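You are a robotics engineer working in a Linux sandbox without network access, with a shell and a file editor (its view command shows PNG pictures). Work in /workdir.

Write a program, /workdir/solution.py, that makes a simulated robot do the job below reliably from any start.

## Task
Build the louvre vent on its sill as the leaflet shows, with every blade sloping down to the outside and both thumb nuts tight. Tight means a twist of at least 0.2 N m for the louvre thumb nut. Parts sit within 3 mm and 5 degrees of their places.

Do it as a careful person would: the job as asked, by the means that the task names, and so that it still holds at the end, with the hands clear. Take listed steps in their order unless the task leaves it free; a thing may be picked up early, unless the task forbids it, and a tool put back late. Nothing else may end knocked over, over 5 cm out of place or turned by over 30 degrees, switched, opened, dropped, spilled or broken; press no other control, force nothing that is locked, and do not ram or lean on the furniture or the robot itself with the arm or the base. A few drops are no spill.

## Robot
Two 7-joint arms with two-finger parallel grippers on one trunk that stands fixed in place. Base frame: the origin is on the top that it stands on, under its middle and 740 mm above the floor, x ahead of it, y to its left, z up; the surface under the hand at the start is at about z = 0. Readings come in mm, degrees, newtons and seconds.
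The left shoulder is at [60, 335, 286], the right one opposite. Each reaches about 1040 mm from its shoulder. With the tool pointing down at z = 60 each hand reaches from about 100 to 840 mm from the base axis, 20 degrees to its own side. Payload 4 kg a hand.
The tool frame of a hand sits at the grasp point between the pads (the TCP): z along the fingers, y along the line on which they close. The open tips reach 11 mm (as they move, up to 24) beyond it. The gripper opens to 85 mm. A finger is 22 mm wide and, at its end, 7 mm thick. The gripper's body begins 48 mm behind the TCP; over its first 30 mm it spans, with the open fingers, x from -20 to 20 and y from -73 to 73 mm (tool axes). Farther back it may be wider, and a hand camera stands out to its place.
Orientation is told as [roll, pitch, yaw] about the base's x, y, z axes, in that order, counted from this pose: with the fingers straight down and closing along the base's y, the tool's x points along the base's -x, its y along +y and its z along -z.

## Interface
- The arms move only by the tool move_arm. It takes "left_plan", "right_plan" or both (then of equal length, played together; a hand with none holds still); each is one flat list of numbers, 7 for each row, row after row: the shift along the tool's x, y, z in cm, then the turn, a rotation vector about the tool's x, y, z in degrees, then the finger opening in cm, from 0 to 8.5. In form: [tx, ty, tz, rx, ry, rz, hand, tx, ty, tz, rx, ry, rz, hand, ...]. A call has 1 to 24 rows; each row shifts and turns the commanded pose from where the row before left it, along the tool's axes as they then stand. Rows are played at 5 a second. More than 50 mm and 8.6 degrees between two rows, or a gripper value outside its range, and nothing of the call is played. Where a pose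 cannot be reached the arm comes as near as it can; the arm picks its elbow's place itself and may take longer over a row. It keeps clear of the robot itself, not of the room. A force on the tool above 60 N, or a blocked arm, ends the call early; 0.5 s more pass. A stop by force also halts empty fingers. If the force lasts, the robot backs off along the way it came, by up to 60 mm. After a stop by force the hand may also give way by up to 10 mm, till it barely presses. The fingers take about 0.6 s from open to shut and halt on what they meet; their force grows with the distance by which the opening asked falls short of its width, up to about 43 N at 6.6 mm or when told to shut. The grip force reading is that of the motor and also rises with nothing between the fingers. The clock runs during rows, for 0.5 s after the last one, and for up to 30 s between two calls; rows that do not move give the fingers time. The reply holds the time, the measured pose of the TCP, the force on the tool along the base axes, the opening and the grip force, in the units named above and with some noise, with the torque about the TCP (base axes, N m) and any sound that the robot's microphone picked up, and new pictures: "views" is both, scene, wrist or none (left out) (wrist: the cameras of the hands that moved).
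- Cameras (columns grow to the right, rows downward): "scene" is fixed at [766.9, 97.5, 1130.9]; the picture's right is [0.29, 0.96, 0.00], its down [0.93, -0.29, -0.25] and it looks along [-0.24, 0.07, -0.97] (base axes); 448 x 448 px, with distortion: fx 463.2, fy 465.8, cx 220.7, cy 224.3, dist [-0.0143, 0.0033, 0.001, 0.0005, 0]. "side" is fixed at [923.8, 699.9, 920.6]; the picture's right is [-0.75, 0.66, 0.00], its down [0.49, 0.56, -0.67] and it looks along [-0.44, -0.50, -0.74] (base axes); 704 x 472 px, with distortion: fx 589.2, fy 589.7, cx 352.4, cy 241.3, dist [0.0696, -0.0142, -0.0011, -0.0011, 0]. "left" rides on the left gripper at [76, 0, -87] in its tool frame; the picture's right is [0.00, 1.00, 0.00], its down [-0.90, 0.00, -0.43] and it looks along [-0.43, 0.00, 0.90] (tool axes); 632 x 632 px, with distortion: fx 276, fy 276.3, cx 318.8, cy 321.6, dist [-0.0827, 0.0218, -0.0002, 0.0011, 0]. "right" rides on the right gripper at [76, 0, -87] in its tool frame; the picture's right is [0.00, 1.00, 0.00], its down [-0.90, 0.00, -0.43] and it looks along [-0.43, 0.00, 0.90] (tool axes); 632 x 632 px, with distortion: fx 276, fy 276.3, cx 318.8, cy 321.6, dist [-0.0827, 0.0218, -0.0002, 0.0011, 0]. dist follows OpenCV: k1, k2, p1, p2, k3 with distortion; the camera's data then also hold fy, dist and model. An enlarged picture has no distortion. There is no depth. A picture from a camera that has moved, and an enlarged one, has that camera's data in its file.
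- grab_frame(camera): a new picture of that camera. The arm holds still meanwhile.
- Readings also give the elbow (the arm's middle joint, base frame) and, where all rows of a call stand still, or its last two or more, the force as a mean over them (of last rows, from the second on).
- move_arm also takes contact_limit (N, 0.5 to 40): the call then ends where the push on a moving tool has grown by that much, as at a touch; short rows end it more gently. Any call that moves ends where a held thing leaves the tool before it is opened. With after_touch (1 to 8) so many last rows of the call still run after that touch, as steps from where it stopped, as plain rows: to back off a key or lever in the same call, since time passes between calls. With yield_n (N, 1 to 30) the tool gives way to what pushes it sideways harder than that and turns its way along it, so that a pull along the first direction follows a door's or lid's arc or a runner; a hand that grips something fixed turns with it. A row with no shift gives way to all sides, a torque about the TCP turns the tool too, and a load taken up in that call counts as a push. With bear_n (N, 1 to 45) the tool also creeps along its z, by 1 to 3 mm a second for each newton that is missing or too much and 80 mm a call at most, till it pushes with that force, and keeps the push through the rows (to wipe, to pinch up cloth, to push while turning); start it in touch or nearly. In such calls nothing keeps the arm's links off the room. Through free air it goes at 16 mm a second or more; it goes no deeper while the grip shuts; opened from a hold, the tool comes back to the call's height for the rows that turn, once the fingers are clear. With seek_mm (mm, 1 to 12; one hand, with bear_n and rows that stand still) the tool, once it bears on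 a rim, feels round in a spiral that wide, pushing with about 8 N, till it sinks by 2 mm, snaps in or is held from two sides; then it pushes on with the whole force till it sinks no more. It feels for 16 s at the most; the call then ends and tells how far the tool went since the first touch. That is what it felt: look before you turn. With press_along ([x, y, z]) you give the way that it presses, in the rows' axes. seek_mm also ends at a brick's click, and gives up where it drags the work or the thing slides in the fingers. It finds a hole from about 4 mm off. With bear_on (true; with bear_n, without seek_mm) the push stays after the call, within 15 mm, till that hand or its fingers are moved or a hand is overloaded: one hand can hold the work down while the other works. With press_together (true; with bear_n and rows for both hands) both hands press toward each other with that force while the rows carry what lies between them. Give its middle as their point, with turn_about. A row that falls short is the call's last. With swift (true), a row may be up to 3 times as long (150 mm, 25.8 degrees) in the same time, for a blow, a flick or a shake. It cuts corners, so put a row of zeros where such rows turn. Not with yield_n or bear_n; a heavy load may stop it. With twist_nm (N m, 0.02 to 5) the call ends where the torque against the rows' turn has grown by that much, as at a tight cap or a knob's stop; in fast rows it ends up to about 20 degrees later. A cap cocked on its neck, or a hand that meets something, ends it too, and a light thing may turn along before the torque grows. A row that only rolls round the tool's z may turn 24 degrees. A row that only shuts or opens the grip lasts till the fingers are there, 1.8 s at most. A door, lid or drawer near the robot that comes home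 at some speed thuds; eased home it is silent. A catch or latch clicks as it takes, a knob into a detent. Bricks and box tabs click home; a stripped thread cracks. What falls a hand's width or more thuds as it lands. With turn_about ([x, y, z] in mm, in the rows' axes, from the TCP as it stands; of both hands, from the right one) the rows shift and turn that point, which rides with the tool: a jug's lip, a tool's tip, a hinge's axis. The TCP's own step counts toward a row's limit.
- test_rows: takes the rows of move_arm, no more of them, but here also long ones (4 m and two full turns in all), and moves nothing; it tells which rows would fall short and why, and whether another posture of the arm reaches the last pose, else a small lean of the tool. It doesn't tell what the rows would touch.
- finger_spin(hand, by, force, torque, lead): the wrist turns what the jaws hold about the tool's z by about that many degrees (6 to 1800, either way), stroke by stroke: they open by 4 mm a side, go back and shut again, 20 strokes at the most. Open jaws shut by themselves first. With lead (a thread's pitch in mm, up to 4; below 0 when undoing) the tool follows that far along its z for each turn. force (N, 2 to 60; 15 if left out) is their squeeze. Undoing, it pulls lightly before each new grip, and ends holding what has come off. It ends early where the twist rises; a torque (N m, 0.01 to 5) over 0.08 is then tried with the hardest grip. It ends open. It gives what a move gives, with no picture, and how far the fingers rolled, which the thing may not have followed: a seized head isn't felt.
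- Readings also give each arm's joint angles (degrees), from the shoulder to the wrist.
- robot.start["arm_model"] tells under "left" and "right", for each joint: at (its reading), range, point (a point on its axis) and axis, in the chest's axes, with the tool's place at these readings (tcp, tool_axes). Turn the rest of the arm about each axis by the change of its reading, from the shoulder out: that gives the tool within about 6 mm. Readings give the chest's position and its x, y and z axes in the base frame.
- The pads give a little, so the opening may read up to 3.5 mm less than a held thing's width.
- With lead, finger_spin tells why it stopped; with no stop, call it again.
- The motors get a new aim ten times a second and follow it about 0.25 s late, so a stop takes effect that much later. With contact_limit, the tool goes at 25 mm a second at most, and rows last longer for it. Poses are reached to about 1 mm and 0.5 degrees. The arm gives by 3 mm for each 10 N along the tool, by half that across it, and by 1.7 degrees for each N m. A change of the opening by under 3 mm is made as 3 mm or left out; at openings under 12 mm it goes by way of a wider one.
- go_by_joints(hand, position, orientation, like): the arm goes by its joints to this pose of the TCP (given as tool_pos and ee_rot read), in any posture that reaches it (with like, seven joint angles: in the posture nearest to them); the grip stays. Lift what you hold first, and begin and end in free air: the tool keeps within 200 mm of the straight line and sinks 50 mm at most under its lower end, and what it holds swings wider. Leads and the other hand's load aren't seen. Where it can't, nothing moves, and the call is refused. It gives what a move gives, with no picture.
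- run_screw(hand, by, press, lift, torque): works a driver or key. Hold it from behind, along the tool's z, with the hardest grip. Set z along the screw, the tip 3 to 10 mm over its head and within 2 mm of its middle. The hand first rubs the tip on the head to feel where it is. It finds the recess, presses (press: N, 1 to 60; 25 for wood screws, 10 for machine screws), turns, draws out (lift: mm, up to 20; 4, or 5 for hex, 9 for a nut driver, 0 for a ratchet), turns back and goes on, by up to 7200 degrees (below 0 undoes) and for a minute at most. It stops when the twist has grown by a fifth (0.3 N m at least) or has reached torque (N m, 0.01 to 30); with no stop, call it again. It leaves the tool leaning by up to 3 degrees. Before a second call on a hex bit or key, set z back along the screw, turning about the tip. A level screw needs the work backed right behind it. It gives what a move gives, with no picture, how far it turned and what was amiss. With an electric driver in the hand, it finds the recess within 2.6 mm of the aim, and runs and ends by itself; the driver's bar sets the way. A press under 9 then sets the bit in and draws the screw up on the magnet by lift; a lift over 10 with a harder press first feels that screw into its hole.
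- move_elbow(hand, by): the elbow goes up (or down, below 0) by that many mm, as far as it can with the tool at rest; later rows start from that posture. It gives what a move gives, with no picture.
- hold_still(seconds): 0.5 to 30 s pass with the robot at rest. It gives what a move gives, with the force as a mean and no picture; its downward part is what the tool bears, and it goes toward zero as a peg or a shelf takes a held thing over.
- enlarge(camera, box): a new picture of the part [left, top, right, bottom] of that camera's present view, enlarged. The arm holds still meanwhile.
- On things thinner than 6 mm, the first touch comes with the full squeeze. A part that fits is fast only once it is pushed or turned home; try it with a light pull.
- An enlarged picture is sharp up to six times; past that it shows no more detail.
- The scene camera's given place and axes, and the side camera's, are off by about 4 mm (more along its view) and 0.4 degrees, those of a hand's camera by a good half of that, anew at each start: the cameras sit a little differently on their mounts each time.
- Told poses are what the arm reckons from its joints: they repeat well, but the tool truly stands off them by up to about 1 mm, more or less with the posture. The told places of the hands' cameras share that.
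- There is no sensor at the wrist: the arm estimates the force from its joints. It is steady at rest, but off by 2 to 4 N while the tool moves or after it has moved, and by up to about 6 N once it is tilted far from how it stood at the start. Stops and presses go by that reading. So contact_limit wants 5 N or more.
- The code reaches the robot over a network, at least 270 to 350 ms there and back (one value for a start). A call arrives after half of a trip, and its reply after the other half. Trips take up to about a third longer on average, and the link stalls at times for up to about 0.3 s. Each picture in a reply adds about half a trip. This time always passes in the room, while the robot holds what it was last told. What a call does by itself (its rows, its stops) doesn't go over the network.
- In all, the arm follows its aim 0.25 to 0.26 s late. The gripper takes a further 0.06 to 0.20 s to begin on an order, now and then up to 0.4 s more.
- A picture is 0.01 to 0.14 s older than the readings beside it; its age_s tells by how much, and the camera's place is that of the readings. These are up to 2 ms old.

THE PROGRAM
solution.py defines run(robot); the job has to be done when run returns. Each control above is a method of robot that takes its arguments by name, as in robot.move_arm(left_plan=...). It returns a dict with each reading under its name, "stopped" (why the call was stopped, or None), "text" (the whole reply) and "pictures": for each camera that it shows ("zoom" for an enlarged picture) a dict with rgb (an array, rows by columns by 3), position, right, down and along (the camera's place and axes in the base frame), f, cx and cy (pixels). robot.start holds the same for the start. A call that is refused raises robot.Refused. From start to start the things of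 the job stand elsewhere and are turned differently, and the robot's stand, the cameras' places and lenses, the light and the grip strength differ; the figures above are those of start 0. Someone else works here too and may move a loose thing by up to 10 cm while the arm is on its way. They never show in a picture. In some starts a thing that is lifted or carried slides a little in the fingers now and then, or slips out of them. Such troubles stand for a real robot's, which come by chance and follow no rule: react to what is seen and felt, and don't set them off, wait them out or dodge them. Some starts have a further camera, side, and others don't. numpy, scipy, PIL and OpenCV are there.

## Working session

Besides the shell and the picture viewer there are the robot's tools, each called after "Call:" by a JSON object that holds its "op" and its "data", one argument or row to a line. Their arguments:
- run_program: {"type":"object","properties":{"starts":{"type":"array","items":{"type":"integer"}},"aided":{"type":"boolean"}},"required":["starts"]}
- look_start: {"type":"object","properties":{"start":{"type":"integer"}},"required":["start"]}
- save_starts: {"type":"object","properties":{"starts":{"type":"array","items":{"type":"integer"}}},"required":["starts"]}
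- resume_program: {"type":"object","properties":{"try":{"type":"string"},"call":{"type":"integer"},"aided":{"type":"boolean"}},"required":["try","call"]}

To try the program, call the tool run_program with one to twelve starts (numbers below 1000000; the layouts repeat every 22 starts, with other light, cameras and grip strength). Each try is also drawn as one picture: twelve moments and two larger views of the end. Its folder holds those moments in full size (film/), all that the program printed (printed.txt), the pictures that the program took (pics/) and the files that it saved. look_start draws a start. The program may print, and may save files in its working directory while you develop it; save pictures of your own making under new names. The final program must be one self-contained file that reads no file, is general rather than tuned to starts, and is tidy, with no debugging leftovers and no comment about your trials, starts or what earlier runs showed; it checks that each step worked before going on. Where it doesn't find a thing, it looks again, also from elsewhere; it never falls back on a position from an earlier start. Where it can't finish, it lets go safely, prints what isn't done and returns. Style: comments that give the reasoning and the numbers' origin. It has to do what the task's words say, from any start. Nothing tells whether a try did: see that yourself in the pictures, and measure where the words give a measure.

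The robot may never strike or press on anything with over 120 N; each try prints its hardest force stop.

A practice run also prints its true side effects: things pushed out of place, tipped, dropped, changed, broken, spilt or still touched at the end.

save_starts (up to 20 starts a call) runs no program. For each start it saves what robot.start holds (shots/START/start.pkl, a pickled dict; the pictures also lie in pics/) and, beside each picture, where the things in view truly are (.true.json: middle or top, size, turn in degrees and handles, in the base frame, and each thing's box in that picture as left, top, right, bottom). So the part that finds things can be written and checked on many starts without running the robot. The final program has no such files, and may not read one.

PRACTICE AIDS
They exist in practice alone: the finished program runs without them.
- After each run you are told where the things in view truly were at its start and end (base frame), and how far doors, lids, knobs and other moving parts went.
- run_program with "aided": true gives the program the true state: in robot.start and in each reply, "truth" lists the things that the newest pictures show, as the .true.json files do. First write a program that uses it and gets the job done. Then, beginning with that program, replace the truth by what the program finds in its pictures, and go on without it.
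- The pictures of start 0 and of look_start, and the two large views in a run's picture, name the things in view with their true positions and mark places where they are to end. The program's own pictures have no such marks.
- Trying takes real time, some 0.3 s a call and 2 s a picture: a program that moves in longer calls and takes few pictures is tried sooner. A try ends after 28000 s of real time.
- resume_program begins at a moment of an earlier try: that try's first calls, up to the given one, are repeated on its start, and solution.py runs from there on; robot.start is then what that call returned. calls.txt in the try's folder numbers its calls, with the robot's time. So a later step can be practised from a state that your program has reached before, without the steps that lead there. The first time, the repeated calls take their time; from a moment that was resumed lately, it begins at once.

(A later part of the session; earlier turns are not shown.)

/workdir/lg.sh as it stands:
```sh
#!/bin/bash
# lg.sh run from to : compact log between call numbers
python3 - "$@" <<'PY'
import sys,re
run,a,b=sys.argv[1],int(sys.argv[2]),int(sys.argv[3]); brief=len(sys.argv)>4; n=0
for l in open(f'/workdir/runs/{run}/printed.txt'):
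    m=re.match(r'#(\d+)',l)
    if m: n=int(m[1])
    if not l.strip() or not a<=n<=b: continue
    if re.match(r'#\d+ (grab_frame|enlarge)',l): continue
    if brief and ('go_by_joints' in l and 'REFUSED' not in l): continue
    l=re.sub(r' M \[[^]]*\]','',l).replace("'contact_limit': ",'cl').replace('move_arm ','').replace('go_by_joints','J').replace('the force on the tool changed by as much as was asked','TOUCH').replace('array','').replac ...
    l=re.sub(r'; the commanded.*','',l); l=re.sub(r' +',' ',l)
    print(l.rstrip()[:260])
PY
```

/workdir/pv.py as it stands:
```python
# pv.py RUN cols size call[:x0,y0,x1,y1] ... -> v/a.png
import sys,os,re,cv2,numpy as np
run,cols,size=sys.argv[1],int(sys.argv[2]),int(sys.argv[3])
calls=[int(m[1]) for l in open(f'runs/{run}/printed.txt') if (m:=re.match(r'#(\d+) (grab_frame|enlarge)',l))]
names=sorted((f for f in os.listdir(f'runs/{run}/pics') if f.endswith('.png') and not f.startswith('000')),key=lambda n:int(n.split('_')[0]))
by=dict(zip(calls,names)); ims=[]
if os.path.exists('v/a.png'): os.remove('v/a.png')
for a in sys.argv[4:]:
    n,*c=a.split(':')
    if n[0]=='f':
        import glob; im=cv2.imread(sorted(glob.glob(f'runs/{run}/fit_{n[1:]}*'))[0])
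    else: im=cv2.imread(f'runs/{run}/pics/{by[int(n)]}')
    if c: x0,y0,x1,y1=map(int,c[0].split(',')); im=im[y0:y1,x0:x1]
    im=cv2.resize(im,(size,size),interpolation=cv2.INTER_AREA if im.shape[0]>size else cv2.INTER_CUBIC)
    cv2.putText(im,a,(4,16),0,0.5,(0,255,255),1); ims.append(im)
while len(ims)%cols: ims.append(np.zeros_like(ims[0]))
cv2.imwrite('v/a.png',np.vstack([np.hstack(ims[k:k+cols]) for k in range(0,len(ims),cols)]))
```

Call:
{"op": "run_program", "data": {
  "starts": [440,443,446,451,454,457,460]
}}

```text
start 440: the program ran to its end; ended at 2272 s after 544 calls; force stops 0; side effects: none; picture: runs/026_start440/film.png
truly, at the start (base frame, mm): blade holder middle [568.0, -8.0, 20.0], turned 81.0 degrees; blade holder middle [544.0, 349.0, 20.0], turned 82.0 degrees; louvre blade middle [577.0, 144.0, 31.0], turned 96.0 degrees; blade holder middle [546.0, -104.0, 20.0], turned 98.0 degrees; blade holder middle [572.0, 438.0, 20.0], turned 75.0 degrees; louvre blade middle [542.0, 140.0, 31.0], turned 96.0 degrees; blade holder middle [427.0, -37.0, 20.0], turned 76.0 degrees; blade holder middle [333.0, 381.0, 20.0], turned 125.0 degrees; louvre blade middle [508.0, 136.0, 31.0], turned 96.0 degrees; blade holder middle [490.0, -32.0, 20.0], turned 101.0 degrees; blade holder middle [425.0, 378.0, 20.0], turned 92.0 degrees; louvre blade middle [473.0, 133.0, 31.0], turned 96.0 degrees; louvre head middle [311.0, 529.0, 6.0], turned 163.0 degrees; jamb channel middle [358.0, -49.0, 80.0], turned 120.0 degrees; jamb channel middle [455.0, 296.0, 80.0], turned -81.0 degrees; louvre thumb nut middle [477.0, -139.0, 8.0], turned 72.0 degrees
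truly, at the end (base frame, mm): blade holder middle [350.0, 64.0, 40.0], turned 90.0 degrees; blade holder middle [350.0, 277.0, 40.0], turned 90.0 degrees; louvre blade middle [350.0, 171.0, 161.0], turned -90.0 degrees; blade holder middle [350.0, 64.0, 80.0], turned 90.0 degrees; blade holder middle [350.0, 277.0, 120.0], turned 90.0 degrees; louvre blade middle [350.0, 170.0, 121.0], turned 90.0 degrees; blade holder middle [350.0, 64.0, 160.0], turned 90.0 degrees; blade holder middle [350.0, 277.0, 160.0], turned 90.0 degrees; louvre blade middle [349.0, 170.0, 81.0], turned -90.0 degrees; blade holder middle [350.0, 64.0, 120.0], turned 90.0 degrees; blade holder middle [350.0, 277.0, 80.0], turned 90.0 degrees; louvre blade middle [350.0, 171.0, 41.0], turned 90.0 degrees; louvre head middle [349.0, 171.0, 179.0], turned 90.0 degrees; jamb channel middle [350.0, 279.0, 100.0], turned -90.0 degrees; jamb channel middle [350.0, 63.0, 100.0], turned 90.0 degrees; louvre thumb nut middle [350.0, 59.0, 193.0], turned 134.0 degrees
                                                                                                                                                                                                                                                                                                                                                                                                                                                                                                                                                                                                                                                                                                                                                                                                                                                                                                                                                                                                                                                                                                                                                                                                                                                                                                                                                                                                  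                                                                                                                                                                                                                                                                                                                                                                                                                                                                                                                                                                                                          
[66] setback: a black holder is not where it was
[405] setback: it slipped out of the left hand
[503] setback: the nut stands 1 mm over the head; the turning ended so: it turns too hard, or the strokes slip, at about 0.35 N m
[513] setback: the nut stands 1 mm over the head; the turning ended so: it turns too hard, or the strokes slip, at about 0.33 N m
[523] setback: the nut stands 1 mm over the head; the turning ended so: it turns too hard, or the strokes slip, at about 0.36 N m
[544] The louvre vent is built and both nuts are tight. wall 2820 cpu 112 MB 258

start 443: the program ran to its end; ended at 1945 s after 505 calls; force stops 0; side effects: none; picture: runs/026_start443/film.png
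truly, at the start (base frame, mm): blade holder middle [596.0, -156.0, 20.0], turned 135.0 degrees; blade holder middle [335.0, 36.0, 20.0], turned 159.0 degrees; louvre blade middle [519.0, -18.0, 31.0], turned 117.0 degrees; blade holder middle [650.0, -267.0, 20.0], turned 140.0 degrees; blade holder middle [363.0, 151.0, 20.0], turned 117.0 degrees; louvre blade middle [488.0, -34.0, 31.0], turned 117.0 degrees; blade holder middle [531.0, -217.0, 20.0], turned 136.0 degrees; blade holder middle [293.0, 113.0, 20.0], turned 138.0 degrees; louvre blade middle [456.0, -50.0, 31.0], turned 117.0 degrees; blade holder middle [611.0, -224.0, 20.0], turned 135.0 degrees; blade holder middle [172.0, 124.0, 20.0], turned 129.0 degrees; louvre blade middle [425.0, -66.0, 31.0], turned 117.0 degrees; louvre head middle [154.0, 225.0, 6.0], turned -130.0 degrees; jamb channel middle [578.0, -308.0, 80.0], turned 125.0 degrees; jamb channel middle [219.0, 22.0, 80.0], turned -48.0 degrees; louvre thumb nut middle [644.0, -385.0, 8.0], turned 147.0 degrees
truly, at the end (base frame, mm): blade holder middle [415.0, -202.0, 80.0], turned 135.0 degrees; blade holder middle [264.0, -51.0, 120.0], turned 135.0 degrees; louvre blade middle [339.0, -127.0, 161.0], turned 135.0 degrees; blade holder middle [415.0, -202.0, 160.0], turned 135.0 degrees; blade holder middle [264.0, -51.0, 80.0], turned 135.0 degrees; louvre blade middle [339.0, -127.0, 121.0], turned 135.0 degrees; blade holder middle [415.0, -202.0, 120.0], turned 135.0 degrees; blade holder middle [264.0, -51.0, 40.0], turned 135.0 degrees; louvre blade middle [340.0, -127.0, 81.0], turned 135.0 degrees; blade holder middle [415.0, -202.0, 40.0], turned 135.0 degrees; blade holder middle [264.0, -52.0, 160.0], turned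 135.0 degrees; louvre blade middle [339.0, -126.0, 41.0], turned 135.0 degrees; louvre head middle [339.0, -126.0, 179.0], turned -45.0 degrees; jamb channel middle [416.0, -203.0, 100.0], turned 135.0 degrees; jamb channel middle [263.0, -50.0, 100.0], turned -45.0 degrees; louvre thumb nut middle [260.0, -47.0, 193.0], turned 134.0 degrees
                                                                                                                                                                                                                                                                                                                                                                                                                                                                                                                                                                                                                                                                                                                                                                                                                                                                                                                                                                                                                                                                                                                                                                                                                                                                                                                                                                                                                                                                                                                                                                                                                                                                                                                                                                                                                                                                                                                                                                                                                                                                                                                                       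                                                                                                                                                                                                                                                                                                                                                                            
[505] The louvre vent is built and both nuts are tight. wall 2271 cpu 90 MB 260

start 446: the program ran to its end; ended at 3240 s after 649 calls; force stops 0; side effects: none; picture: runs/026_start446/film.png
truly, at the start (base frame, mm): blade holder middle [298.0, -160.0, 20.0], turned 27.0 degrees; blade holder middle [458.0, 84.0, 20.0], turned 55.0 degrees; louvre blade middle [394.0, -48.0, 31.0], turned 50.0 degrees; blade holder middle [103.0, -240.0, 20.0], turned 57.0 degrees; blade holder middle [531.0, 152.0, 20.0], turned 61.0 degrees; louvre blade middle [367.0, -26.0, 31.0], turned 50.0 degrees; blade holder middle [153.0, -119.0, 20.0], turned 46.0 degrees; blade holder middle [429.0, 146.0, 20.0], turned 37.0 degrees; louvre blade middle [340.0, -4.0, 31.0], turned 50.0 degrees; blade holder middle [186.0, -172.0, 20.0], turned 7.0 degrees; blade holder middle [463.0, 205.0, 20.0], turned 40.0 degrees; louvre blade middle [313.0, 19.0, 31.0], turned 50.0 degrees; louvre head middle [469.0, 392.0, 6.0], turned 107.0 degrees; jamb channel middle [71.0, -87.0, 80.0], turned 22.0 degrees; jamb channel middle [347.0, 341.0, 80.0], turned -136.0 degrees; louvre thumb nut middle [21.0, -174.0, 8.0], turned 8.0 degrees
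truly, at the end (base frame, mm): blade holder middle [151.0, 10.0, 40.0], turned 45.0 degrees; blade holder middle [302.0, 160.0, 160.0], turned 45.0 degrees; louvre blade middle [226.0, 85.0, 161.0], turned 45.0 degrees; blade holder middle [151.0, 10.0, 80.0], turned 45.0 degrees; blade holder middle [302.0, 160.0, 40.0], turned 45.0 degrees; louvre blade middle [226.0, 85.0, 121.0], turned 45.0 degrees; blade holder middle [151.0, 10.0, 160.0], turned 45.0 degrees; blade holder middle [302.0, 160.0, 120.0], turned 45.0 degrees; louvre blade middle [226.0, 85.0, 81.0], turned 45.0 degrees; blade holder middle [151.0, 10.0, 120.0], turned 45.0 degrees; blade holder middle [302.0, 160.0, 80.0], turned 45.0 degrees; louvre blade middle [227.0, 85.0, 41.0], turned 45.0 degrees; louvre head middle [226.0, 85.0, 179.0], turned -135.0 degrees; jamb channel middle [150.0, 9.0, 100.0], turned 45.0 degrees; jamb channel middle [303.0, 161.0, 100.0], turned -135.0 degrees; louvre thumb nut middle [306.0, 164.0, 193.0], turned 81.0 degrees
                                                                                                                                                                                                                                                                                                                                                                                                                                                                                                                                                                                                                                                                                                                                                                                                                                                               
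[66] setback: it slipped out of the left hand
[179] REFUSED
[188] black holder: the right hand is stuck
[191] black holder: the right hand is stuck
[194] black holder: the right hand is stuck
[197] black holder: the right hand is stuck
[201] setback: the black holder did not get to its place
[229] REFUSED
[539] setback: the nut stands 1 mm over the head; the turning ended so: it turns too hard, or the strokes slip, at about 0.33 N m
[549] setback: the nut stands 1 mm over the head; the turning ended so: it turns too hard, or the strokes slip, at about 0.34 N m
[561] setback: the nut stands 0 mm over the head; the turning ended so: it turns too hard, or the strokes slip, at about 0.30 N m
[583] setback: the nut stands 0 mm over the head; the turning ended so: it turns too hard, or the strokes slip, at about 0.31 N m
[593] setback: the nut stands 0 mm over the head; the turning ended so: it turns too hard, or the strokes slip, at about 0.36 N m
[603] setback: the nut stands 1 mm over the head; the turning ended so: it turns too hard, or the strokes slip, at about 0.36 N m
[613] setback: the nut stands -0 mm over the head; the turning ended so: it turns too hard, or the strokes slip, at about 0.34 N m
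[624] setback: the nut stands 1 mm over the head; the turning ended so: the grip shut on nothing
[635] setback: the nut stands 0 mm over the head; the turning ended so: it turns too hard, or the strokes slip, at about 0.38 N m
[645] setback: the nut stands 0 mm over the head; the turning ended so: it turns too hard, or the strokes slip, at about 0.35 N m
[645] Stopped: too many tries.
[647] Not done: tightening the nuts. wall 4690 cpu 107 MB 259

start 451: the program ran to its end; ended at 1820 s after 467 calls; force stops 0; side effects: none; picture: runs/026_start451/film.png
truly, at the start (base frame, mm): blade holder middle [448.0, 41.0, 20.0], turned 123.0 degrees; blade holder middle [551.0, 320.0, 20.0], turned 106.0 degrees; louvre blade middle [567.0, 174.0, 31.0], turned 82.0 degrees; blade holder middle [542.0, 21.0, 20.0], turned 77.0 degrees; blade holder middle [574.0, 420.0, 20.0], turned 69.0 degrees; louvre blade middle [532.0, 179.0, 31.0], turned 82.0 degrees; blade holder middle [471.0, -34.0, 20.0], turned 85.0 degrees; blade holder middle [478.0, 375.0, 20.0], turned 94.0 degrees; louvre blade middle [497.0, 184.0, 31.0], turned 82.0 degrees; blade holder middle [409.0, -98.0, 20.0], turned 114.0 degrees; blade holder middle [392.0, 386.0, 20.0], turned 109.0 degrees; louvre blade middle [463.0, 189.0, 31.0], turned 82.0 degrees; louvre head middle [371.0, 570.0, 6.0], turned 157.0 degrees; jamb channel middle [352.0, -35.0, 80.0], turned 120.0 degrees; jamb channel middle [224.0, 332.0, 80.0], turned -71.0 degrees; louvre thumb nut middle [525.0, -138.0, 8.0], turned 95.0 degrees
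truly, at the end (base frame, mm): blade holder middle [351.0, 64.0, 160.0], turned 90.0 degrees; blade holder middle [349.0, 277.0, 160.0], turned 90.0 degrees; louvre blade middle [350.0, 171.0, 161.0], turned -90.0 degrees; blade holder middle [351.0, 64.0, 40.0], turned 90.0 degrees; blade holder middle [349.0, 277.0, 80.0], turned 90.0 degrees; louvre blade middle [350.0, 171.0, 121.0], turned 90.0 degrees; blade holder middle [351.0, 64.0, 80.0], turned 90.0 degrees; blade holder middle [349.0, 277.0, 120.0], turned 90.0 degrees; louvre blade middle [350.0, 171.0, 81.0], turned 90.0 degrees; blade holder middle [351.0, 64.0, 120.0], turned 90.0 degrees; blade holder middle [349.0, 277.0, 40.0], turned 90.0 degrees; louvre blade middle [350.0, 170.0, 41.0], turned -90.0 degrees; louvre head middle [350.0, 171.0, 179.0], turned -89.0 degrees; jamb channel middle [349.0, 279.0, 100.0], turned -89.0 degrees; jamb channel middle [351.0, 63.0, 100.0], turned 90.0 degrees; louvre thumb nut middle [350.0, 59.0, 193.0], turned 160.0 degrees
                                                                                                                                                                                                                                                                                                                                                                                                                                                                                                                                                                                                                                                                                                                                                                                                                                                                                                                                                                                                                                                                                                                                                                                                                                                                                                                                                                                                 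                                                                                                                                                                                                                                                                                                                                                                                                                                                                                                                                                                                                                                                                                                                                                                                                                                                                                                                                                                                                                                                                                                                  
[467] The louvre vent is built and both nuts are tight. wall 2159 cpu 91 MB 250

start 454: the program ran to its end; ended at 1768 s after 463 calls; force stops 0; side effects: none; picture: runs/026_start454/film.png
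truly, at the start (base frame, mm): blade holder middle [589.0, -79.0, 20.0], turned 128.0 degrees; blade holder middle [367.0, 143.0, 20.0], turned 152.0 degrees; louvre blade middle [459.0, 24.0, 31.0], turned 127.0 degrees; blade holder middle [651.0, -170.0, 20.0], turned 158.0 degrees; blade holder middle [330.0, 193.0, 20.0], turned 95.0 degrees; louvre blade middle [431.0, 3.0, 31.0], turned 127.0 degrees; blade holder middle [487.0, -219.0, 20.0], turned 167.0 degrees; blade holder middle [165.0, 111.0, 20.0], turned 113.0 degrees; louvre blade middle [403.0, -18.0, 31.0], turned 127.0 degrees; blade holder middle [537.0, -117.0, 20.0], turned 111.0 degrees; blade holder middle [267.0, 122.0, 20.0], turned 123.0 degrees; louvre blade middle [375.0, -39.0, 31.0], turned 127.0 degrees; louvre head middle [79.0, 177.0, 6.0], turned -133.0 degrees; jamb channel middle [493.0, -306.0, 80.0], turned 174.0 degrees; jamb channel middle [140.0, 41.0, 80.0], turned -30.0 degrees; louvre thumb nut middle [715.0, -257.0, 8.0], turned 138.0 degrees
truly, at the end (base frame, mm): blade holder middle [379.0, -167.0, 120.0], turned 135.0 degrees; blade holder middle [228.0, -16.0, 40.0], turned 135.0 degrees; louvre blade middle [459.0, 23.0, 31.0], turned 127.0 degrees; blade holder middle [379.0, -167.0, 40.0], turned 135.0 degrees; blade holder middle [228.0, -16.0, 120.0], turned 135.0 degrees; louvre blade middle [303.0, -91.0, 121.0], turned 135.0 degrees; blade holder middle [487.0, -219.0, 20.0], turned 167.0 degrees; blade holder middle [165.0, 111.0, 20.0], turned 113.0 degrees; louvre blade middle [303.0, -91.0, 81.0], turned 135.0 degrees; blade holder middle [379.0, -167.0, 80.0], turned 135.0 degrees; blade holder middle [228.0, -16.0, 80.0], turned 135.0 degrees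; louvre blade middle [303.0, -91.0, 41.0], turned 135.0 degrees; louvre head middle [79.0, 177.0, 6.0], turned -133.0 degrees; jamb channel middle [493.0, -306.0, 80.0], turned 174.0 degrees; jamb channel middle [140.0, 41.0, 80.0], turned -30.0 degrees; louvre thumb nut middle [715.0, -257.0, 8.0], turned 138.0 degrees
                                                                                                                                                                                                                                                                                                                                                                                                                                                                                                                                                                                                                                                                                                                                                                                                                                                                                                                                                                                                                                                                                                                                                                                                                                                                                                                                                                                                                                                                                                                                                                                                                                                                                                                                                                                                                                                                                                                                                                                                                                                       
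[297] setback: the grey holder is not where it was
[321] setback: the grey holder is not where it was
[345] setback: the grey holder is not where it was
[369] setback: the grey holder is not where it was
[393] setback: the grey holder is not where it was
[417] setback: the grey holder is not where it was
[441] setback: the grey holder is not where it was
[461] Stopped: too many tries.
[463] Not done: grey holder 4, black holder 4, blade 4, channel, channel, head, nut, nut, tightening the nuts. wall 1411 cpu 211 MB 256

start 457: the program ran to its end; ended at 3554 s after 774 calls; force stops 0; side effects: none; picture: runs/026_start457/film.png
truly, at the start (base frame, mm): blade holder middle [500.0, -139.0, 20.0], turned 159.0 degrees; blade holder middle [360.0, 131.0, 20.0], turned 136.0 degrees; louvre blade middle [480.0, 55.0, 31.0], turned 140.0 degrees; blade holder middle [555.0, -96.0, 20.0], turned 111.0 degrees; blade holder middle [332.0, 189.0, 20.0], turned 136.0 degrees; louvre blade middle [457.0, 28.0, 31.0], turned 140.0 degrees; blade holder middle [527.0, -273.0, 20.0], turned 114.0 degrees; blade holder middle [207.0, 38.0, 20.0], turned 101.0 degrees; louvre blade middle [435.0, 1.0, 31.0], turned 140.0 degrees; blade holder middle [618.0, -135.0, 20.0], turned 117.0 degrees; blade holder middle [244.0, 109.0, 20.0], turned 106.0 degrees; louvre blade middle [412.0, -25.0, 31.0], turned 140.0 degrees; louvre head middle [130.0, 214.0, 6.0], turned -128.0 degrees; jamb channel middle [408.0, -317.0, 80.0], turned 173.0 degrees; jamb channel middle [115.0, -104.0, 80.0], turned -48.0 degrees; louvre thumb nut middle [735.0, -300.0, 8.0], turned 127.0 degrees
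truly, at the end (base frame, mm): blade holder middle [414.0, -203.0, 160.0], turned 135.0 degrees; blade holder middle [264.0, -52.0, 40.0], turned 135.0 degrees; louvre blade middle [339.0, -128.0, 161.0], turned 135.0 degrees; blade holder middle [414.0, -203.0, 120.0], turned 135.0 degrees; blade holder middle [264.0, -52.0, 80.0], turned 135.0 degrees; louvre blade middle [339.0, -128.0, 121.0], turned 135.0 degrees; blade holder middle [414.0, -203.0, 40.0], turned 135.0 degrees; blade holder middle [264.0, -52.0, 160.0], turned 135.0 degrees; louvre blade middle [338.0, -127.0, 81.0], turned 135.0 degrees; blade holder middle [414.0, -203.0, 80.0], turned 135.0 degrees; blade holder middle [264.0, -52.0, 120.0], turned 135.0 degrees; louvre blade middle [339.0, -127.0, 41.0], turned 135.0 degrees; louvre head middle [339.0, -127.0, 179.0], turned -45.0 degrees; jamb channel middle [263.0, -50.0, 100.0], turned -45.0 degrees; jamb channel middle [415.0, -204.0, 100.0], turned 135.0 degrees; louvre thumb nut middle [418.0, -207.0, 193.0], turned 151.0 degrees
                                                                                                                                                                                                                                                                                                                                                                                                                                                                                                                                                                                                                                                                                                                                                                                                                                                                                                                                                                                                                                                                                                                                                                                                                                                                                                                                                                     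                                                                                                   
[70] REFUSED
[112] setback: the blade is not seen in its place
[147] setback: the fingers closed to 25.9 mm on the blade
[184] setback: the hand met something over the blade: the arm fell short
[267] setback: the blade is not seen in its place
[301] setback: the fingers closed to 36.8 mm on the blade
[338] setback: the fingers closed to 37.1 mm on the blade
[376] setback: the fingers closed to 24.3 mm on the blade
[537] setback: it slipped out of the left hand
[636] setback: it slipped out of the right hand
[702] setback: the nut stands -0 mm over the head; the turning ended so: it turns too hard, or the strokes slip, at about 0.36 N m
[740] setback: the nut stands -0 mm over the head; the turning ended so: the grip shut on nothing
[751] setback: the nut stands 0 mm over the head; the turning ended so: it turns too hard, or the strokes slip, at about 0.35 N m
[761] setback: the nut stands 0 mm over the head; the turning ended so: it turns too hard, or the strokes slip, at about 0.37 N m
[773] The louvre vent is built and both nuts are tight. wall 3963 cpu 184 MB 256

start 460: the program ran to its end; ended at 2074 s after 517 calls; force stops 0; side effects: none; picture: runs/026_start460/film.png
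truly, at the start (base frame, mm): blade holder middle [612.0, -137.0, 20.0], turned 141.0 degrees; blade holder middle [362.0, 179.0, 20.0], turned 136.0 degrees; louvre blade middle [460.0, 65.0, 31.0], turned 145.0 degrees; blade holder middle [601.0, -308.0, 20.0], turned 117.0 degrees; blade holder middle [266.0, 229.0, 20.0], turned 145.0 degrees; louvre blade middle [440.0, 36.0, 31.0], turned 145.0 degrees; blade holder middle [570.0, -101.0, 20.0], turned 110.0 degrees; blade holder middle [293.0, 93.0, 20.0], turned 130.0 degrees; louvre blade middle [420.0, 7.0, 31.0], turned 145.0 degrees; blade holder middle [507.0, -252.0, 20.0], turned 139.0 degrees; blade holder middle [252.0, 139.0, 20.0], turned 127.0 degrees; louvre blade middle [400.0, -21.0, 31.0], turned 145.0 degrees; louvre head middle [135.0, 226.0, 6.0], turned -146.0 degrees; jamb channel middle [505.0, -335.0, 80.0], turned 148.0 degrees; jamb channel middle [145.0, -54.0, 80.0], turned -43.0 degrees; louvre thumb nut middle [684.0, -402.0, 8.0], turned 146.0 degrees
truly, at the end (base frame, mm): blade holder middle [415.0, -202.0, 40.0], turned 135.0 degrees; blade holder middle [265.0, -51.0, 160.0], turned 135.0 degrees; louvre blade middle [340.0, -127.0, 161.0], turned -45.0 degrees; blade holder middle [415.0, -202.0, 120.0], turned 135.0 degrees; blade holder middle [265.0, -51.0, 120.0], turned 135.0 degrees; louvre blade middle [340.0, -127.0, 121.0], turned -45.0 degrees; blade holder middle [415.0, -202.0, 80.0], turned 135.0 degrees; blade holder middle [265.0, -52.0, 40.0], turned 135.0 degrees; louvre blade middle [340.0, -128.0, 81.0], turned -45.0 degrees; blade holder middle [415.0, -202.0, 160.0], turned 135.0 degrees; blade holder middle [265.0, -51.0, 80.0], turned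 135.0 degrees; louvre blade middle [340.0, -128.0, 41.0], turned -45.0 degrees; louvre head middle [340.0, -126.0, 179.0], turned -45.0 degrees; jamb channel middle [417.0, -203.0, 100.0], turned 135.0 degrees; jamb channel middle [264.0, -50.0, 100.0], turned -45.0 degrees; louvre thumb nut middle [261.0, -48.0, 193.0], turned -105.0 degrees
                                                                                                                                                                                                                                                                                                                                                                                                                                                                                                                                                                                                                                                                                                                                                                                                                                                                                                                                                                                                                                                                                                                                                                                                                                                                                                                                                                                                                                                                                                                                                                                                                                                                                                                                                                                                                                                                                                                                                                                                                                                                                                                                      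                                                                                                                                                                                                                                                                                                             
[88] REFUSED
[228] setback: a black holder is not where it was
[516] The louvre vent is built and both nuts are tight. wall 2278 cpu 111 MB 257
```

```bash
cd /workdir; grep -h 'finger_spin' runs/026*/printed.txt | sed 's/.*finger_spin/spin/; s/\] \[/] [/' | cut -c1-400 | awk '{print}' | sed -E "s/\{'by': ([0-9.]+)[^}]*\} \[([^]]*)\] \[[^]]*\] F \[[^]]*\] M/\1 [\2] M/" | cut -c1-210 | head -70
```

```text
spin left 1800 [350.1, 282.4, 217.9] M [0.18, 0.05, 0.36] gap 40.5 0.1 fingers rolled: 800.0 | strokes: 5
spin left 1800 [350.0, 282.8, 214.5] M [0.18, 0.29, 0.26] gap 39.6 0.1 fingers rolled: 900.0 | strokes: 6
spin left 1800 [349.8, 282.7, 212.7] M [0.29, 0.23, 0.28] gap 39.9 0.0 fingers rolled: 619.0 | strokes: 8
spin left 1287.0 [349.9, 282.1, 211.8] M [-0.09, 0.21, 0.41] gap 41.1 0.1 fingers rolled: 175.0 | strokes: 4 | stopped: the twist at the wrist rose to the torque asked for
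spin left 1800 [350.9, 58.9, 216.9] M [0.23, 0.05, 0.4] gap 39.6 0.2 fingers rolled: 900.0 | strokes: 6
spin left 1800 [351.2, 59.0, 214.6] M [0.17, 0.25, -0.02] gap 39.6 0.1 fingers rolled: 900.0 | strokes: 6
spin left 1800 [350.7, 59.3, 216.3] M [0.16, 0.36, 0.19] gap 39.9 0.0 fingers rolled: 679.0 | strokes: 6 | stopped: it turns too hard, or the strokes slip, at about 0.35 N m
spin left 1800 [350.1, 59.0, 216.6] M [0.18, 0.14, 0.14] gap 39.9 0.1 fingers rolled: 628.0 | strokes: 6 | stopped: it turns too hard, or the strokes slip, at about 0.33 N m
spin left 1800 [350.2, 58.9, 214.9] M [-0.01, 0.11, 0.12] gap 39.9 0.0 fingers rolled: 274.0 | strokes: 4 | stopped: it turns too hard, or the strokes slip, at about 0.36 N m
spin left 1800 [349.5, 58.4, 215.7] M [0.11, 0.36, 0.24] gap 39.9 0.1 fingers rolled: 233.0 | strokes: 4 | stopped: the twist at the wrist rose to the torque asked for
spin left 1800 [350.1, 282.9, 213.2] M [-0.06, 0.05, 0.22] gap 40.8 0.1 fingers rolled: 152.0 | strokes: 4 | stopped: the twist at the wrist rose to the torque asked for
spin left 1800 [260.1, -46.9, 217.0] M [0.02, -0.09, -0.03] gap 40.8 0.0 fingers rolled: 950.0 | strokes: 6
spin left 1800 [260.1, -47.1, 214.6] M [0.19, 0.01, -0.07] gap 40.8 0.2 fingers rolled: 900.0 | strokes: 6
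spin left 1756.0 [260.2, -47.1, 214.3] M [-0.11, -0.12, -0.03] gap 40.3 0.0 fingers rolled: 227.0 | strokes: 4 | stopped: the twist at the wrist rose to the torque asked for
spin right 1800 [417.9, -205.1, 218.2] M [0.09, 0.17, -0.03] gap 39.1 0.0 fingers rolled: 820.0 | strokes: 6
spin right 1800 [417.2, -205.6, 215.6] M [0.2, 0.21, -0.11] gap 39.1 0.0 fingers rolled: 900.0 | strokes: 6
spin right 1800 [417.9, -205.6, 215.1] M [0.11, 0.23, 0.02] gap 39.1 0.1 fingers rolled: 327.0 | strokes: 4 | stopped: the twist at the wrist rose to the torque asked for
spin left 1800 [261.1, -47.8, 213.6] M [0.28, 0.12, -0.12] gap 40.3 0.1 fingers rolled: 1.0 | strokes: 2 | stopped: the twist at the wrist rose to the torque asked for
spin left 1800 [306.0, 164.4, 217.3] M [-0.45, -0.15, 0.01] gap 40.3 0.1 fingers rolled: 770.0 | strokes: 5
spin left 1800 [306.3, 164.0, 214.1] M [0.07, -0.15, 0.14] gap 39.7 0.4 fingers rolled: 910.0 | strokes: 6
spin left 1800 [307.8, 164.0, 212.6] M [0.17, 0.1, -0.01] gap 39.7 0.1 fingers rolled: 720.0 | strokes: 7
spin left 1206.0 [306.3, 163.9, 212.5] M [-0.2, -0.06, 0.07] gap 39.9 0.1 fingers rolled: 418.0 | strokes: 5 | stopped: it turns too hard, or the strokes slip, at about 0.33 N m
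spin left 1800 [306.7, 164.3, 214.5] M [-0.19, -0.18, -0.01] gap 39.9 0.0 fingers rolled: 414.0 | strokes: 7
spin left 1800 [306.5, 164.0, 214.3] M [-0.03, 0.23, 0.05] gap 39.9 0.1 fingers rolled: 428.0 | strokes: 7 | stopped: it turns too hard, or the strokes slip, at about 0.34 N m
spin left 1800 [306.5, 164.0, 213.9] M [-0.26, -0.19, 0.23] gap 39.7 0.2 fingers rolled: 722.0 | strokes: 7
spin left 1800 [305.7, 164.4, 212.7] M [-0.4, -0.47, 0.04] gap 39.7 0.0 fingers rolled: 660.0 | strokes: 7
spin left 1800 [306.1, 163.8, 218.4] M [-0.08, 0.01, 0.01] gap 39.9 0.0 fingers rolled: 621.0 | strokes: 6
spin left 1603.0 [306.7, 165.8, 225.0] M [0.01, 0.05, 0.08] gap 41.2 0.0 fingers rolled: 322.0 | strokes: 4 | stopped: it turns too hard, or the strokes slip, at about 0.30 N m
spin left 1800 [306.4, 163.9, 213.7] M [0.0, 0.0, 0.27] gap 41.2 0.0 fingers rolled: 133.0 | strokes: 4 | stopped: the twist at the wrist rose to the torque asked for
spin left 1800 [147.4, 5.6, 217.2] M [-0.21, -0.12, 0.1] gap 40.3 0.2 fingers rolled: 820.0 | strokes: 6
spin left 1800 [147.0, 5.7, 214.4] M [-0.14, -0.14, 0.02] gap 39.7 0.1 fingers rolled: 790.0 | strokes: 5
spin left 1800 [148.4, 5.5, 214.4] M [-0.13, 0.0, 0.05] gap 39.7 0.0 fingers rolled: 603.0 | strokes: 6
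spin left 1393.0 [148.0, 5.7, 215.4] M [-0.38, -0.05, 0.21] gap 39.9 0.0 fingers rolled: 179.0 | strokes: 4 | stopped: it turns too hard, or the strokes slip, at about 0.31 N m
spin left 1800 [146.8, 6.7, 216.8] M [0.01, 0.07, 0.09] gap 40.7 0.0 fingers rolled: 321.0 | strokes: 4 | stopped: it turns too hard, or the strokes slip, at about 0.36 N m
spin left 1800 [147.6, 6.4, 214.8] M [-0.09, -0.27, 0.13] gap 39.9 0.2 fingers rolled: 520.0 | strokes: 8 | stopped: it turns too hard, or the strokes slip, at about 0.36 N m
spin left 1800 [146.7, 6.7, 213.5] M [-0.09, 0.27, 0.23] gap 39.9 0.0 fingers rolled: 700.0 | strokes: 6
spin left 1800 [147.6, 6.1, 215.8] M [-0.08, -0.43, 0.27] gap 41.2 0.0 fingers rolled: 325.0 | strokes: 4 | stopped: it turns too hard, or the strokes slip, at about 0.34 N m
spin left 1800 [148.1, 7.0, 219.3] M [-0.14, -0.32, 0.05] gap 39.9 0.1 fingers rolled: 770.0 | strokes: 5
spin left 1800 [146.2, 5.7, 224.8] M [-0.2, -0.17, 0.14] gap 0.0 12.9 fingers rolled: 321.0 | strokes: 3 | stopped: the grip shut on nothing
spin left 1800 [147.5, 5.7, 213.5] M [-0.2, -0.16, 0.15] gap 39.7 0.0 fingers rolled: 880.0 | strokes: 6
spin left 1800 [147.5, 5.9, 215.3] M [-0.29, 0.11, 0.11] gap 39.9 0.0 fingers rolled: 266.0 | strokes: 4 | stopped: it turns too hard, or the strokes slip, at about 0.38 N m
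spin left 1800 [147.5, 5.8, 216.0] M [-0.23, -0.19, 0.01] gap 39.9 0.1 fingers rolled: 231.0 | strokes: 5 | stopped: it turns too hard, or the strokes slip, at about 0.35 N m
spin left 1800 [348.6, 281.8, 217.5] M [-0.23, 0.05, 0.31] gap 40.5 0.0 fingers rolled: 800.0 | strokes: 5
spin left 1800 [349.3, 282.8, 213.9] M [-0.13, -0.15, 0.25] gap 40.5 0.1 fingers rolled: 900.0 | strokes: 6
spin left 1800 [349.1, 282.4, 212.7] M [-0.18, -0.01, 0.21] gap 39.1 0.0 fingers rolled: 321.0 | strokes: 4 | stopped: the twist at the wrist rose to the torque asked for
spin left 1800 [350.7, 58.8, 217.2] M [-0.17, -0.01, 0.21] gap 40.5 0.1 fingers rolled: 900.0 | strokes: 6
spin left 1800 [350.8, 58.7, 215.2] M [-0.18, -0.19, 0.26] gap 40.5 0.1 fingers rolled: 900.0 | strokes: 6
spin left 1800 [350.1, 58.1, 214.3] M [-0.12, 0.0, 0.3] gap 39.1 0.1 fingers rolled: 270.0 | strokes: 4 | stopped: the twist at the wrist rose to the torque asked for
spin left 1800 [349.4, 282.4, 213.8] M [-0.43, -0.08, 0.26] gap 40.5 0.1 fingers rolled: 21.0 | strokes: 2 | stopped: the twist at the wrist rose to the torque asked for
spin left 1800 [260.3, -48.0, 216.7] M [-0.09, -0.08, -0.09] gap 40.8 0.0 fingers rolled: 950.0 | strokes: 6
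spin left 1800 [259.9, -47.8, 214.4] M [0.02, -0.12, 0.14] gap 40.3 0.0 fingers rolled: 900.0 | strokes: 6
spin left 1756.0 [260.2, -48.0, 214.0] M [-0.08, -0.31, 0.1] gap 40.0 0.0 fingers rolled: 291.0 | strokes: 4 | stopped: it turns too hard, or the strokes slip, at about 0.36 N m
spin left 1800 [260.8, -47.7, 214.2] M [-0.12, -0.02, -0.02] gap 40.0 0.2 fingers rolled: 358.0 | strokes: 4 | stopped: the twist at the wrist rose to the torque asked for
spin right 1800 [418.9, -206.3, 216.1] M [-0.1, 0.01, -0.05] gap 40.8 0.1 fingers rolled: 820.0 | strokes: 6
spin right 1800 [418.7, -207.0, 214.3] M [-0.15, 0.35, -0.1] gap 40.3 0.1 fingers rolled: 720.0 | strokes: 5
spin right 1800 [418.6, -206.9, 212.8] M [-0.12, 0.11, -0.13] gap 40.0 0.1 fingers rolled: 624.0 | strokes: 6 | stopped: the twist at the wrist rose to the torque asked for
spin left 1800 [260.0, -47.2, 216.2] M [-0.34, 0.07, 0.13] gap 39.7 0.1 fingers rolled: 840.0 | strokes: 5
spin left 1800 [260.2, -47.5, 217.9] M [-0.19, 0.37, -0.06] gap 40.3 0.1 fingers rolled: 367.0 | strokes: 6
spin left 1800 [261.1, -45.6, 220.7] M [-0.28, -0.02, 0.0] gap 40.0 0.0 fingers rolled: 710.0 | strokes: 5
spin left 1689.0 [259.0, -49.7, 226.0] M [-0.17, 0.15, -0.09] gap 0.0 13.3 fingers rolled: 142.0 | strokes: 2 | stopped: the grip shut on nothing
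spin left 1800 [260.5, -47.2, 215.7] M [-0.17, -0.06, 0.07] gap 40.0 0.1 fingers rolled: 840.0 | strokes: 5
spin left 1800 [260.3, -47.3, 217.2] M [-0.17, 0.2, -0.14] gap 41.3 0.1 fingers rolled: 320.0 | strokes: 4 | stopped: it turns too hard, or the strokes slip, at about 0.35 N m
spin left 1800 [260.5, -47.6, 215.9] M [-0.34, -0.09, 0.05] gap 41.3 0.1 fingers rolled: 401.0 | strokes: 4 | stopped: it turns too hard, or the strokes slip, at about 0.37 N m
spin left 1800 [261.0, -47.6, 214.3] M [-0.29, 0.15, -0.16] gap 41.3 0.0 fingers rolled: 375.0 | strokes: 4 | stopped: the twist at the wrist rose to the torque asked for
spin left 1800 [260.4, -47.6, 214.8] M [-0.02, 0.14, 0.21] gap 40.8 0.1 fingers rolled: 960.0 | strokes: 6
spin left 1800 [260.7, -47.9, 213.1] M [0.17, 0.05, 0.05] gap 40.8 0.0 fingers rolled: 900.0 | strokes: 6
spin left 1746.0 [260.8, -47.6, 212.2] M [-0.02, 0.02, 0.03] gap 40.4 0.1 fingers rolled: 193.0 | strokes: 4 | stopped: the twist at the wrist rose to the torque asked for
spin right 1800 [419.5, -206.3, 216.3] M [-0.1, 0.11, -0.05] gap 40.8 0.1 fingers rolled: 820.0 | strokes: 6
spin right 1800 [418.9, -206.2, 212.9] M [0.2, -0.08, 0.0] gap 40.4 0.0 fingers rolled: 900.0 | strokes: 6
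spin right 1800 [418.9, -206.1, 212.0] M [0.2, 0.0, -0.01] gap 39.6 0.2 fingers rolled: 322.0 | strokes: 4 | stopped: the twist at the wrist rose to the torque asked for
```

```bash
cd /workdir && ./lg.sh 026_start446 176 204 | cut -c1-230
```

```text
#176 630s left {cl14} [312.6,171.1,256.6] [-0.3,-42.6,-134.8] F [1.1,-0.8,1.4] gap 56.5 0.0
 frame 0.89 [ 0.41 0.36 -0.08 -0.05 0. 0.02]
 seated grey holder 0.43 0.92 [ 1. -0.02 1.4 0.2 -0.27 -0.22]
=== fitted 4 at call 177
 PLAN ('black holder',-1,1) black holder True right 0.14 lean 40.0 40.0 [ 101.62 -261.57 20. ]
#178 638s J left {'dq': 14} [117.2,654.7,379.6] [0.1,-0.1,-179.7] F [1.7,0.6,1.3] gap 56.5 0.0
#179 641s J right {'dq': 2} [268.4,-380.7,286.2] [-18.2,14.6,-75.0] F [0.1,3.0,-2.4] gap 20.8 0.0
REFUSED J it found no way there; nothing moved {'position': [105.0,-259.0,264.0],'like': [-15.0,16.0,-68.0,124.0,1.0,89.0,159.0]}
#180 648s right {} [105.7,-259.0,264.3] [-0.4,39.8,37.1] F [1.7,3.6,-2.9] gap 20.8 0.0
 locate black holder 0.64 0.91 [ 1.53 0.16 0. -0. -0. -0.4 ]
#182 657s right {cl14} [104.8,-258.9,87.0] [0.2,40.2,37.3] F [2.5,3.7,-1.2] gap 56.1 0.0
 locate black holder 0.73 0.99 [-0.45 -0.59 0. -0. -0. -0.01]
#184 660s right {cl14} [105.8,-260.3,31.1] [0.1,40.3,37.4] F [-0.6,3.6,-3.0] gap 56.1 0.1
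#185 662s right {} [106.0,-260.3,31.2] [0.1,40.2,37.3] F [-0.3,3.6,-2.9] gap 39.9 21.9
#186 674s right {cl14} [106.6,-260.1,226.6] [0.0,40.0,36.9] F [0.7,4.6,-3.0] gap 39.9 21.9
#187 677s right {cl25} [106.3,-260.2,249.0] [0.0,39.9,36.9] F [1.8,3.1,-3.1] gap 39.9 21.7
#188 678s right {cl35} [106.3,-260.2,248.9] [0.0,40.0,36.9] F [1.7,3.1,-3.0] gap 39.9 22.1
black holder: the right hand is stuck
#189 680s right {cl14} [106.3,-260.2,248.9] [0.0,40.0,36.9] F [1.7,3.1,-3.1] gap 39.9 21.8
#190 680s right {cl25} [106.3,-260.2,248.9] [0.0,40.0,36.9] F [1.7,3.2,-3.0] gap 39.9 21.3
#191 682s right {cl35} [106.3,-260.2,248.9] [0.0,40.0,36.9] F [1.8,3.2,-3.0] gap 39.9 22.2
black holder: the right hand is stuck
#192 683s right {cl14} [106.3,-260.2,248.9] [0.0,40.0,36.9] F [1.8,3.1,-3.2] gap 39.9 22.3
#193 684s right {cl25} [106.3,-260.2,248.9] [0.0,40.0,36.9] F [1.8,3.1,-3.1] gap 39.9 21.7
#194 685s right {cl35} [106.3,-260.2,248.9] [0.0,40.0,36.9] F [1.9,3.2,-3.1] gap 39.9 22.0
black holder: the right hand is stuck
#195 686s right {cl14} [106.3,-260.2,248.9] [0.0,40.0,36.9] F [1.8,3.2,-3.0] gap 39.9 21.9
#196 687s right {cl25} [106.3,-260.2,248.9] [0.0,40.0,36.9] F [1.8,3.2,-3.1] gap 39.9 21.7
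#197 688s right {cl35} [106.3,-260.2,248.9] [0.0,40.0,36.9] F [1.9,3.1,-3.1] gap 39.9 21.7
black holder: the right hand is stuck
#198 698s right {cl8} [105.4,-259.5,31.5] [-0.1,40.0,36.8] F [1.2,4.0,-0.7] gap 39.9 21.4 stopped in row 8 (right hand): TOUCH
#199 699s right {} [105.4,-259.5,31.5] [-0.1,40.0,36.8] F [1.5,4.1,-1.4] gap 56.5 0.0
#200 709s right {cl14} [106.6,-260.6,248.7] [0.1,39.9,37.4] F [0.4,3.0,-2.2] gap 56.5 0.0
#201 711s right {cl14} [107.0,-260.8,264.3] [0.1,39.8,37.4] F [1.0,3.1,-1.5] gap 56.5 0.0
setback: the black holder did not get to its place
=== fitted 4 at call 201
#202 712s J right {'dq': 0} [106.8,-260.5,364.7] [0.2,40.0,37.3] F [1.4,3.8,-1.6] gap 56.5 0.1
#203 717s J right {'dq': 1} [109.8,-217.5,334.3] [-47.5,-24.0,-59.7] F [1.8,3.5,-1.2] gap 56.5 0.0
#204 720s J right {'dq': 1} [170.2,-261.0,392.3] [-0.1,-20.0,-179.8] F [0.7,4.4,-2.7] gap 56.5 0.1
```

```bash
cd /workdir && ./lg.sh 026_start454 292 322 b | cut -c1-230
```

```text
 locate grey holder 0.53 0.98 [ 1.61 0.1 -0.01 0. 0. 0.02]
#296 1016s right {cl14} [160.4,119.7,91.7] [-0.2,-14.9,-67.2] F [-1.3,0.2,0.0] gap 56.4 0.0
 locate grey holder 0.16 0.0 [ 2.69 -5.99 0.01 0.03 0.02 8.55]
setback: the grey holder is not where it was
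=== fitted 9 at call 297
#298 1024s right {cl14} [162.0,117.6,267.1] [-0.2,-14.8,-67.2] F [-0.2,-1.0,-1.2] gap 56.4 0.0
#299 1025s right {cl14} [162.0,117.6,266.9] [-0.2,-14.9,-67.2] F [-0.2,-1.1,-1.2] gap 56.4 0.1
 hunt grey holder [(0.6,[165.0,110.0,20.0]),(0.18,[33.0,3.0,20.0]),(0.32,[163.0,114.0,16.0]),(0.19,[32.0,-2.0,16.0]),(0.44,[163.0,114.0,16.0]),(0.46,[165.0,109.0,20.0]),(0.32,[16.0,331.0,20.0]),(0.54,[166.0,110.0,20.0]),(0.29,[14.
 identify grey holder [0.42,0.19,0.2,0.27,0.31,0.38,0.47,0.22,0.12,0.11,0.41] 0.74 [165.51 109.52 22.6 ] [-0.39 0.92 0.01] [ 0. -0.01 1. ]
=== fitted 9 at call 317
 PLAN ('grey holder',1,3) grey holder True right 0.82 lean 14.59 15.0 [165.51 109.52 22.6 ]
 locate grey holder 0.53 0.95 [ 1.67 0.32 -0.01 0. 0. 0.04]
#320 1122s right {cl14} [160.8,120.0,91.3] [-0.2,-14.6,-67.1] F [0.0,0.9,0.0] gap 56.4 0.1
 locate grey holder 0.16 0.0 [ 2.73 -7.37 -0.01 -0.04 -0.01 -5.66]
setback: the grey holder is not where it was
=== fitted 9 at call 321
#322 1131s right {cl14} [161.5,118.6,267.8] [-0.1,-14.6,-67.1] F [0.1,-1.4,0.3] gap 56.4 0.0
```

```bash
cd /workdir && python3 pv.py 026_start454 3 480 295 297 f317_0 f317_1 f317_2 f317_3
```

```text
(no output)
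```

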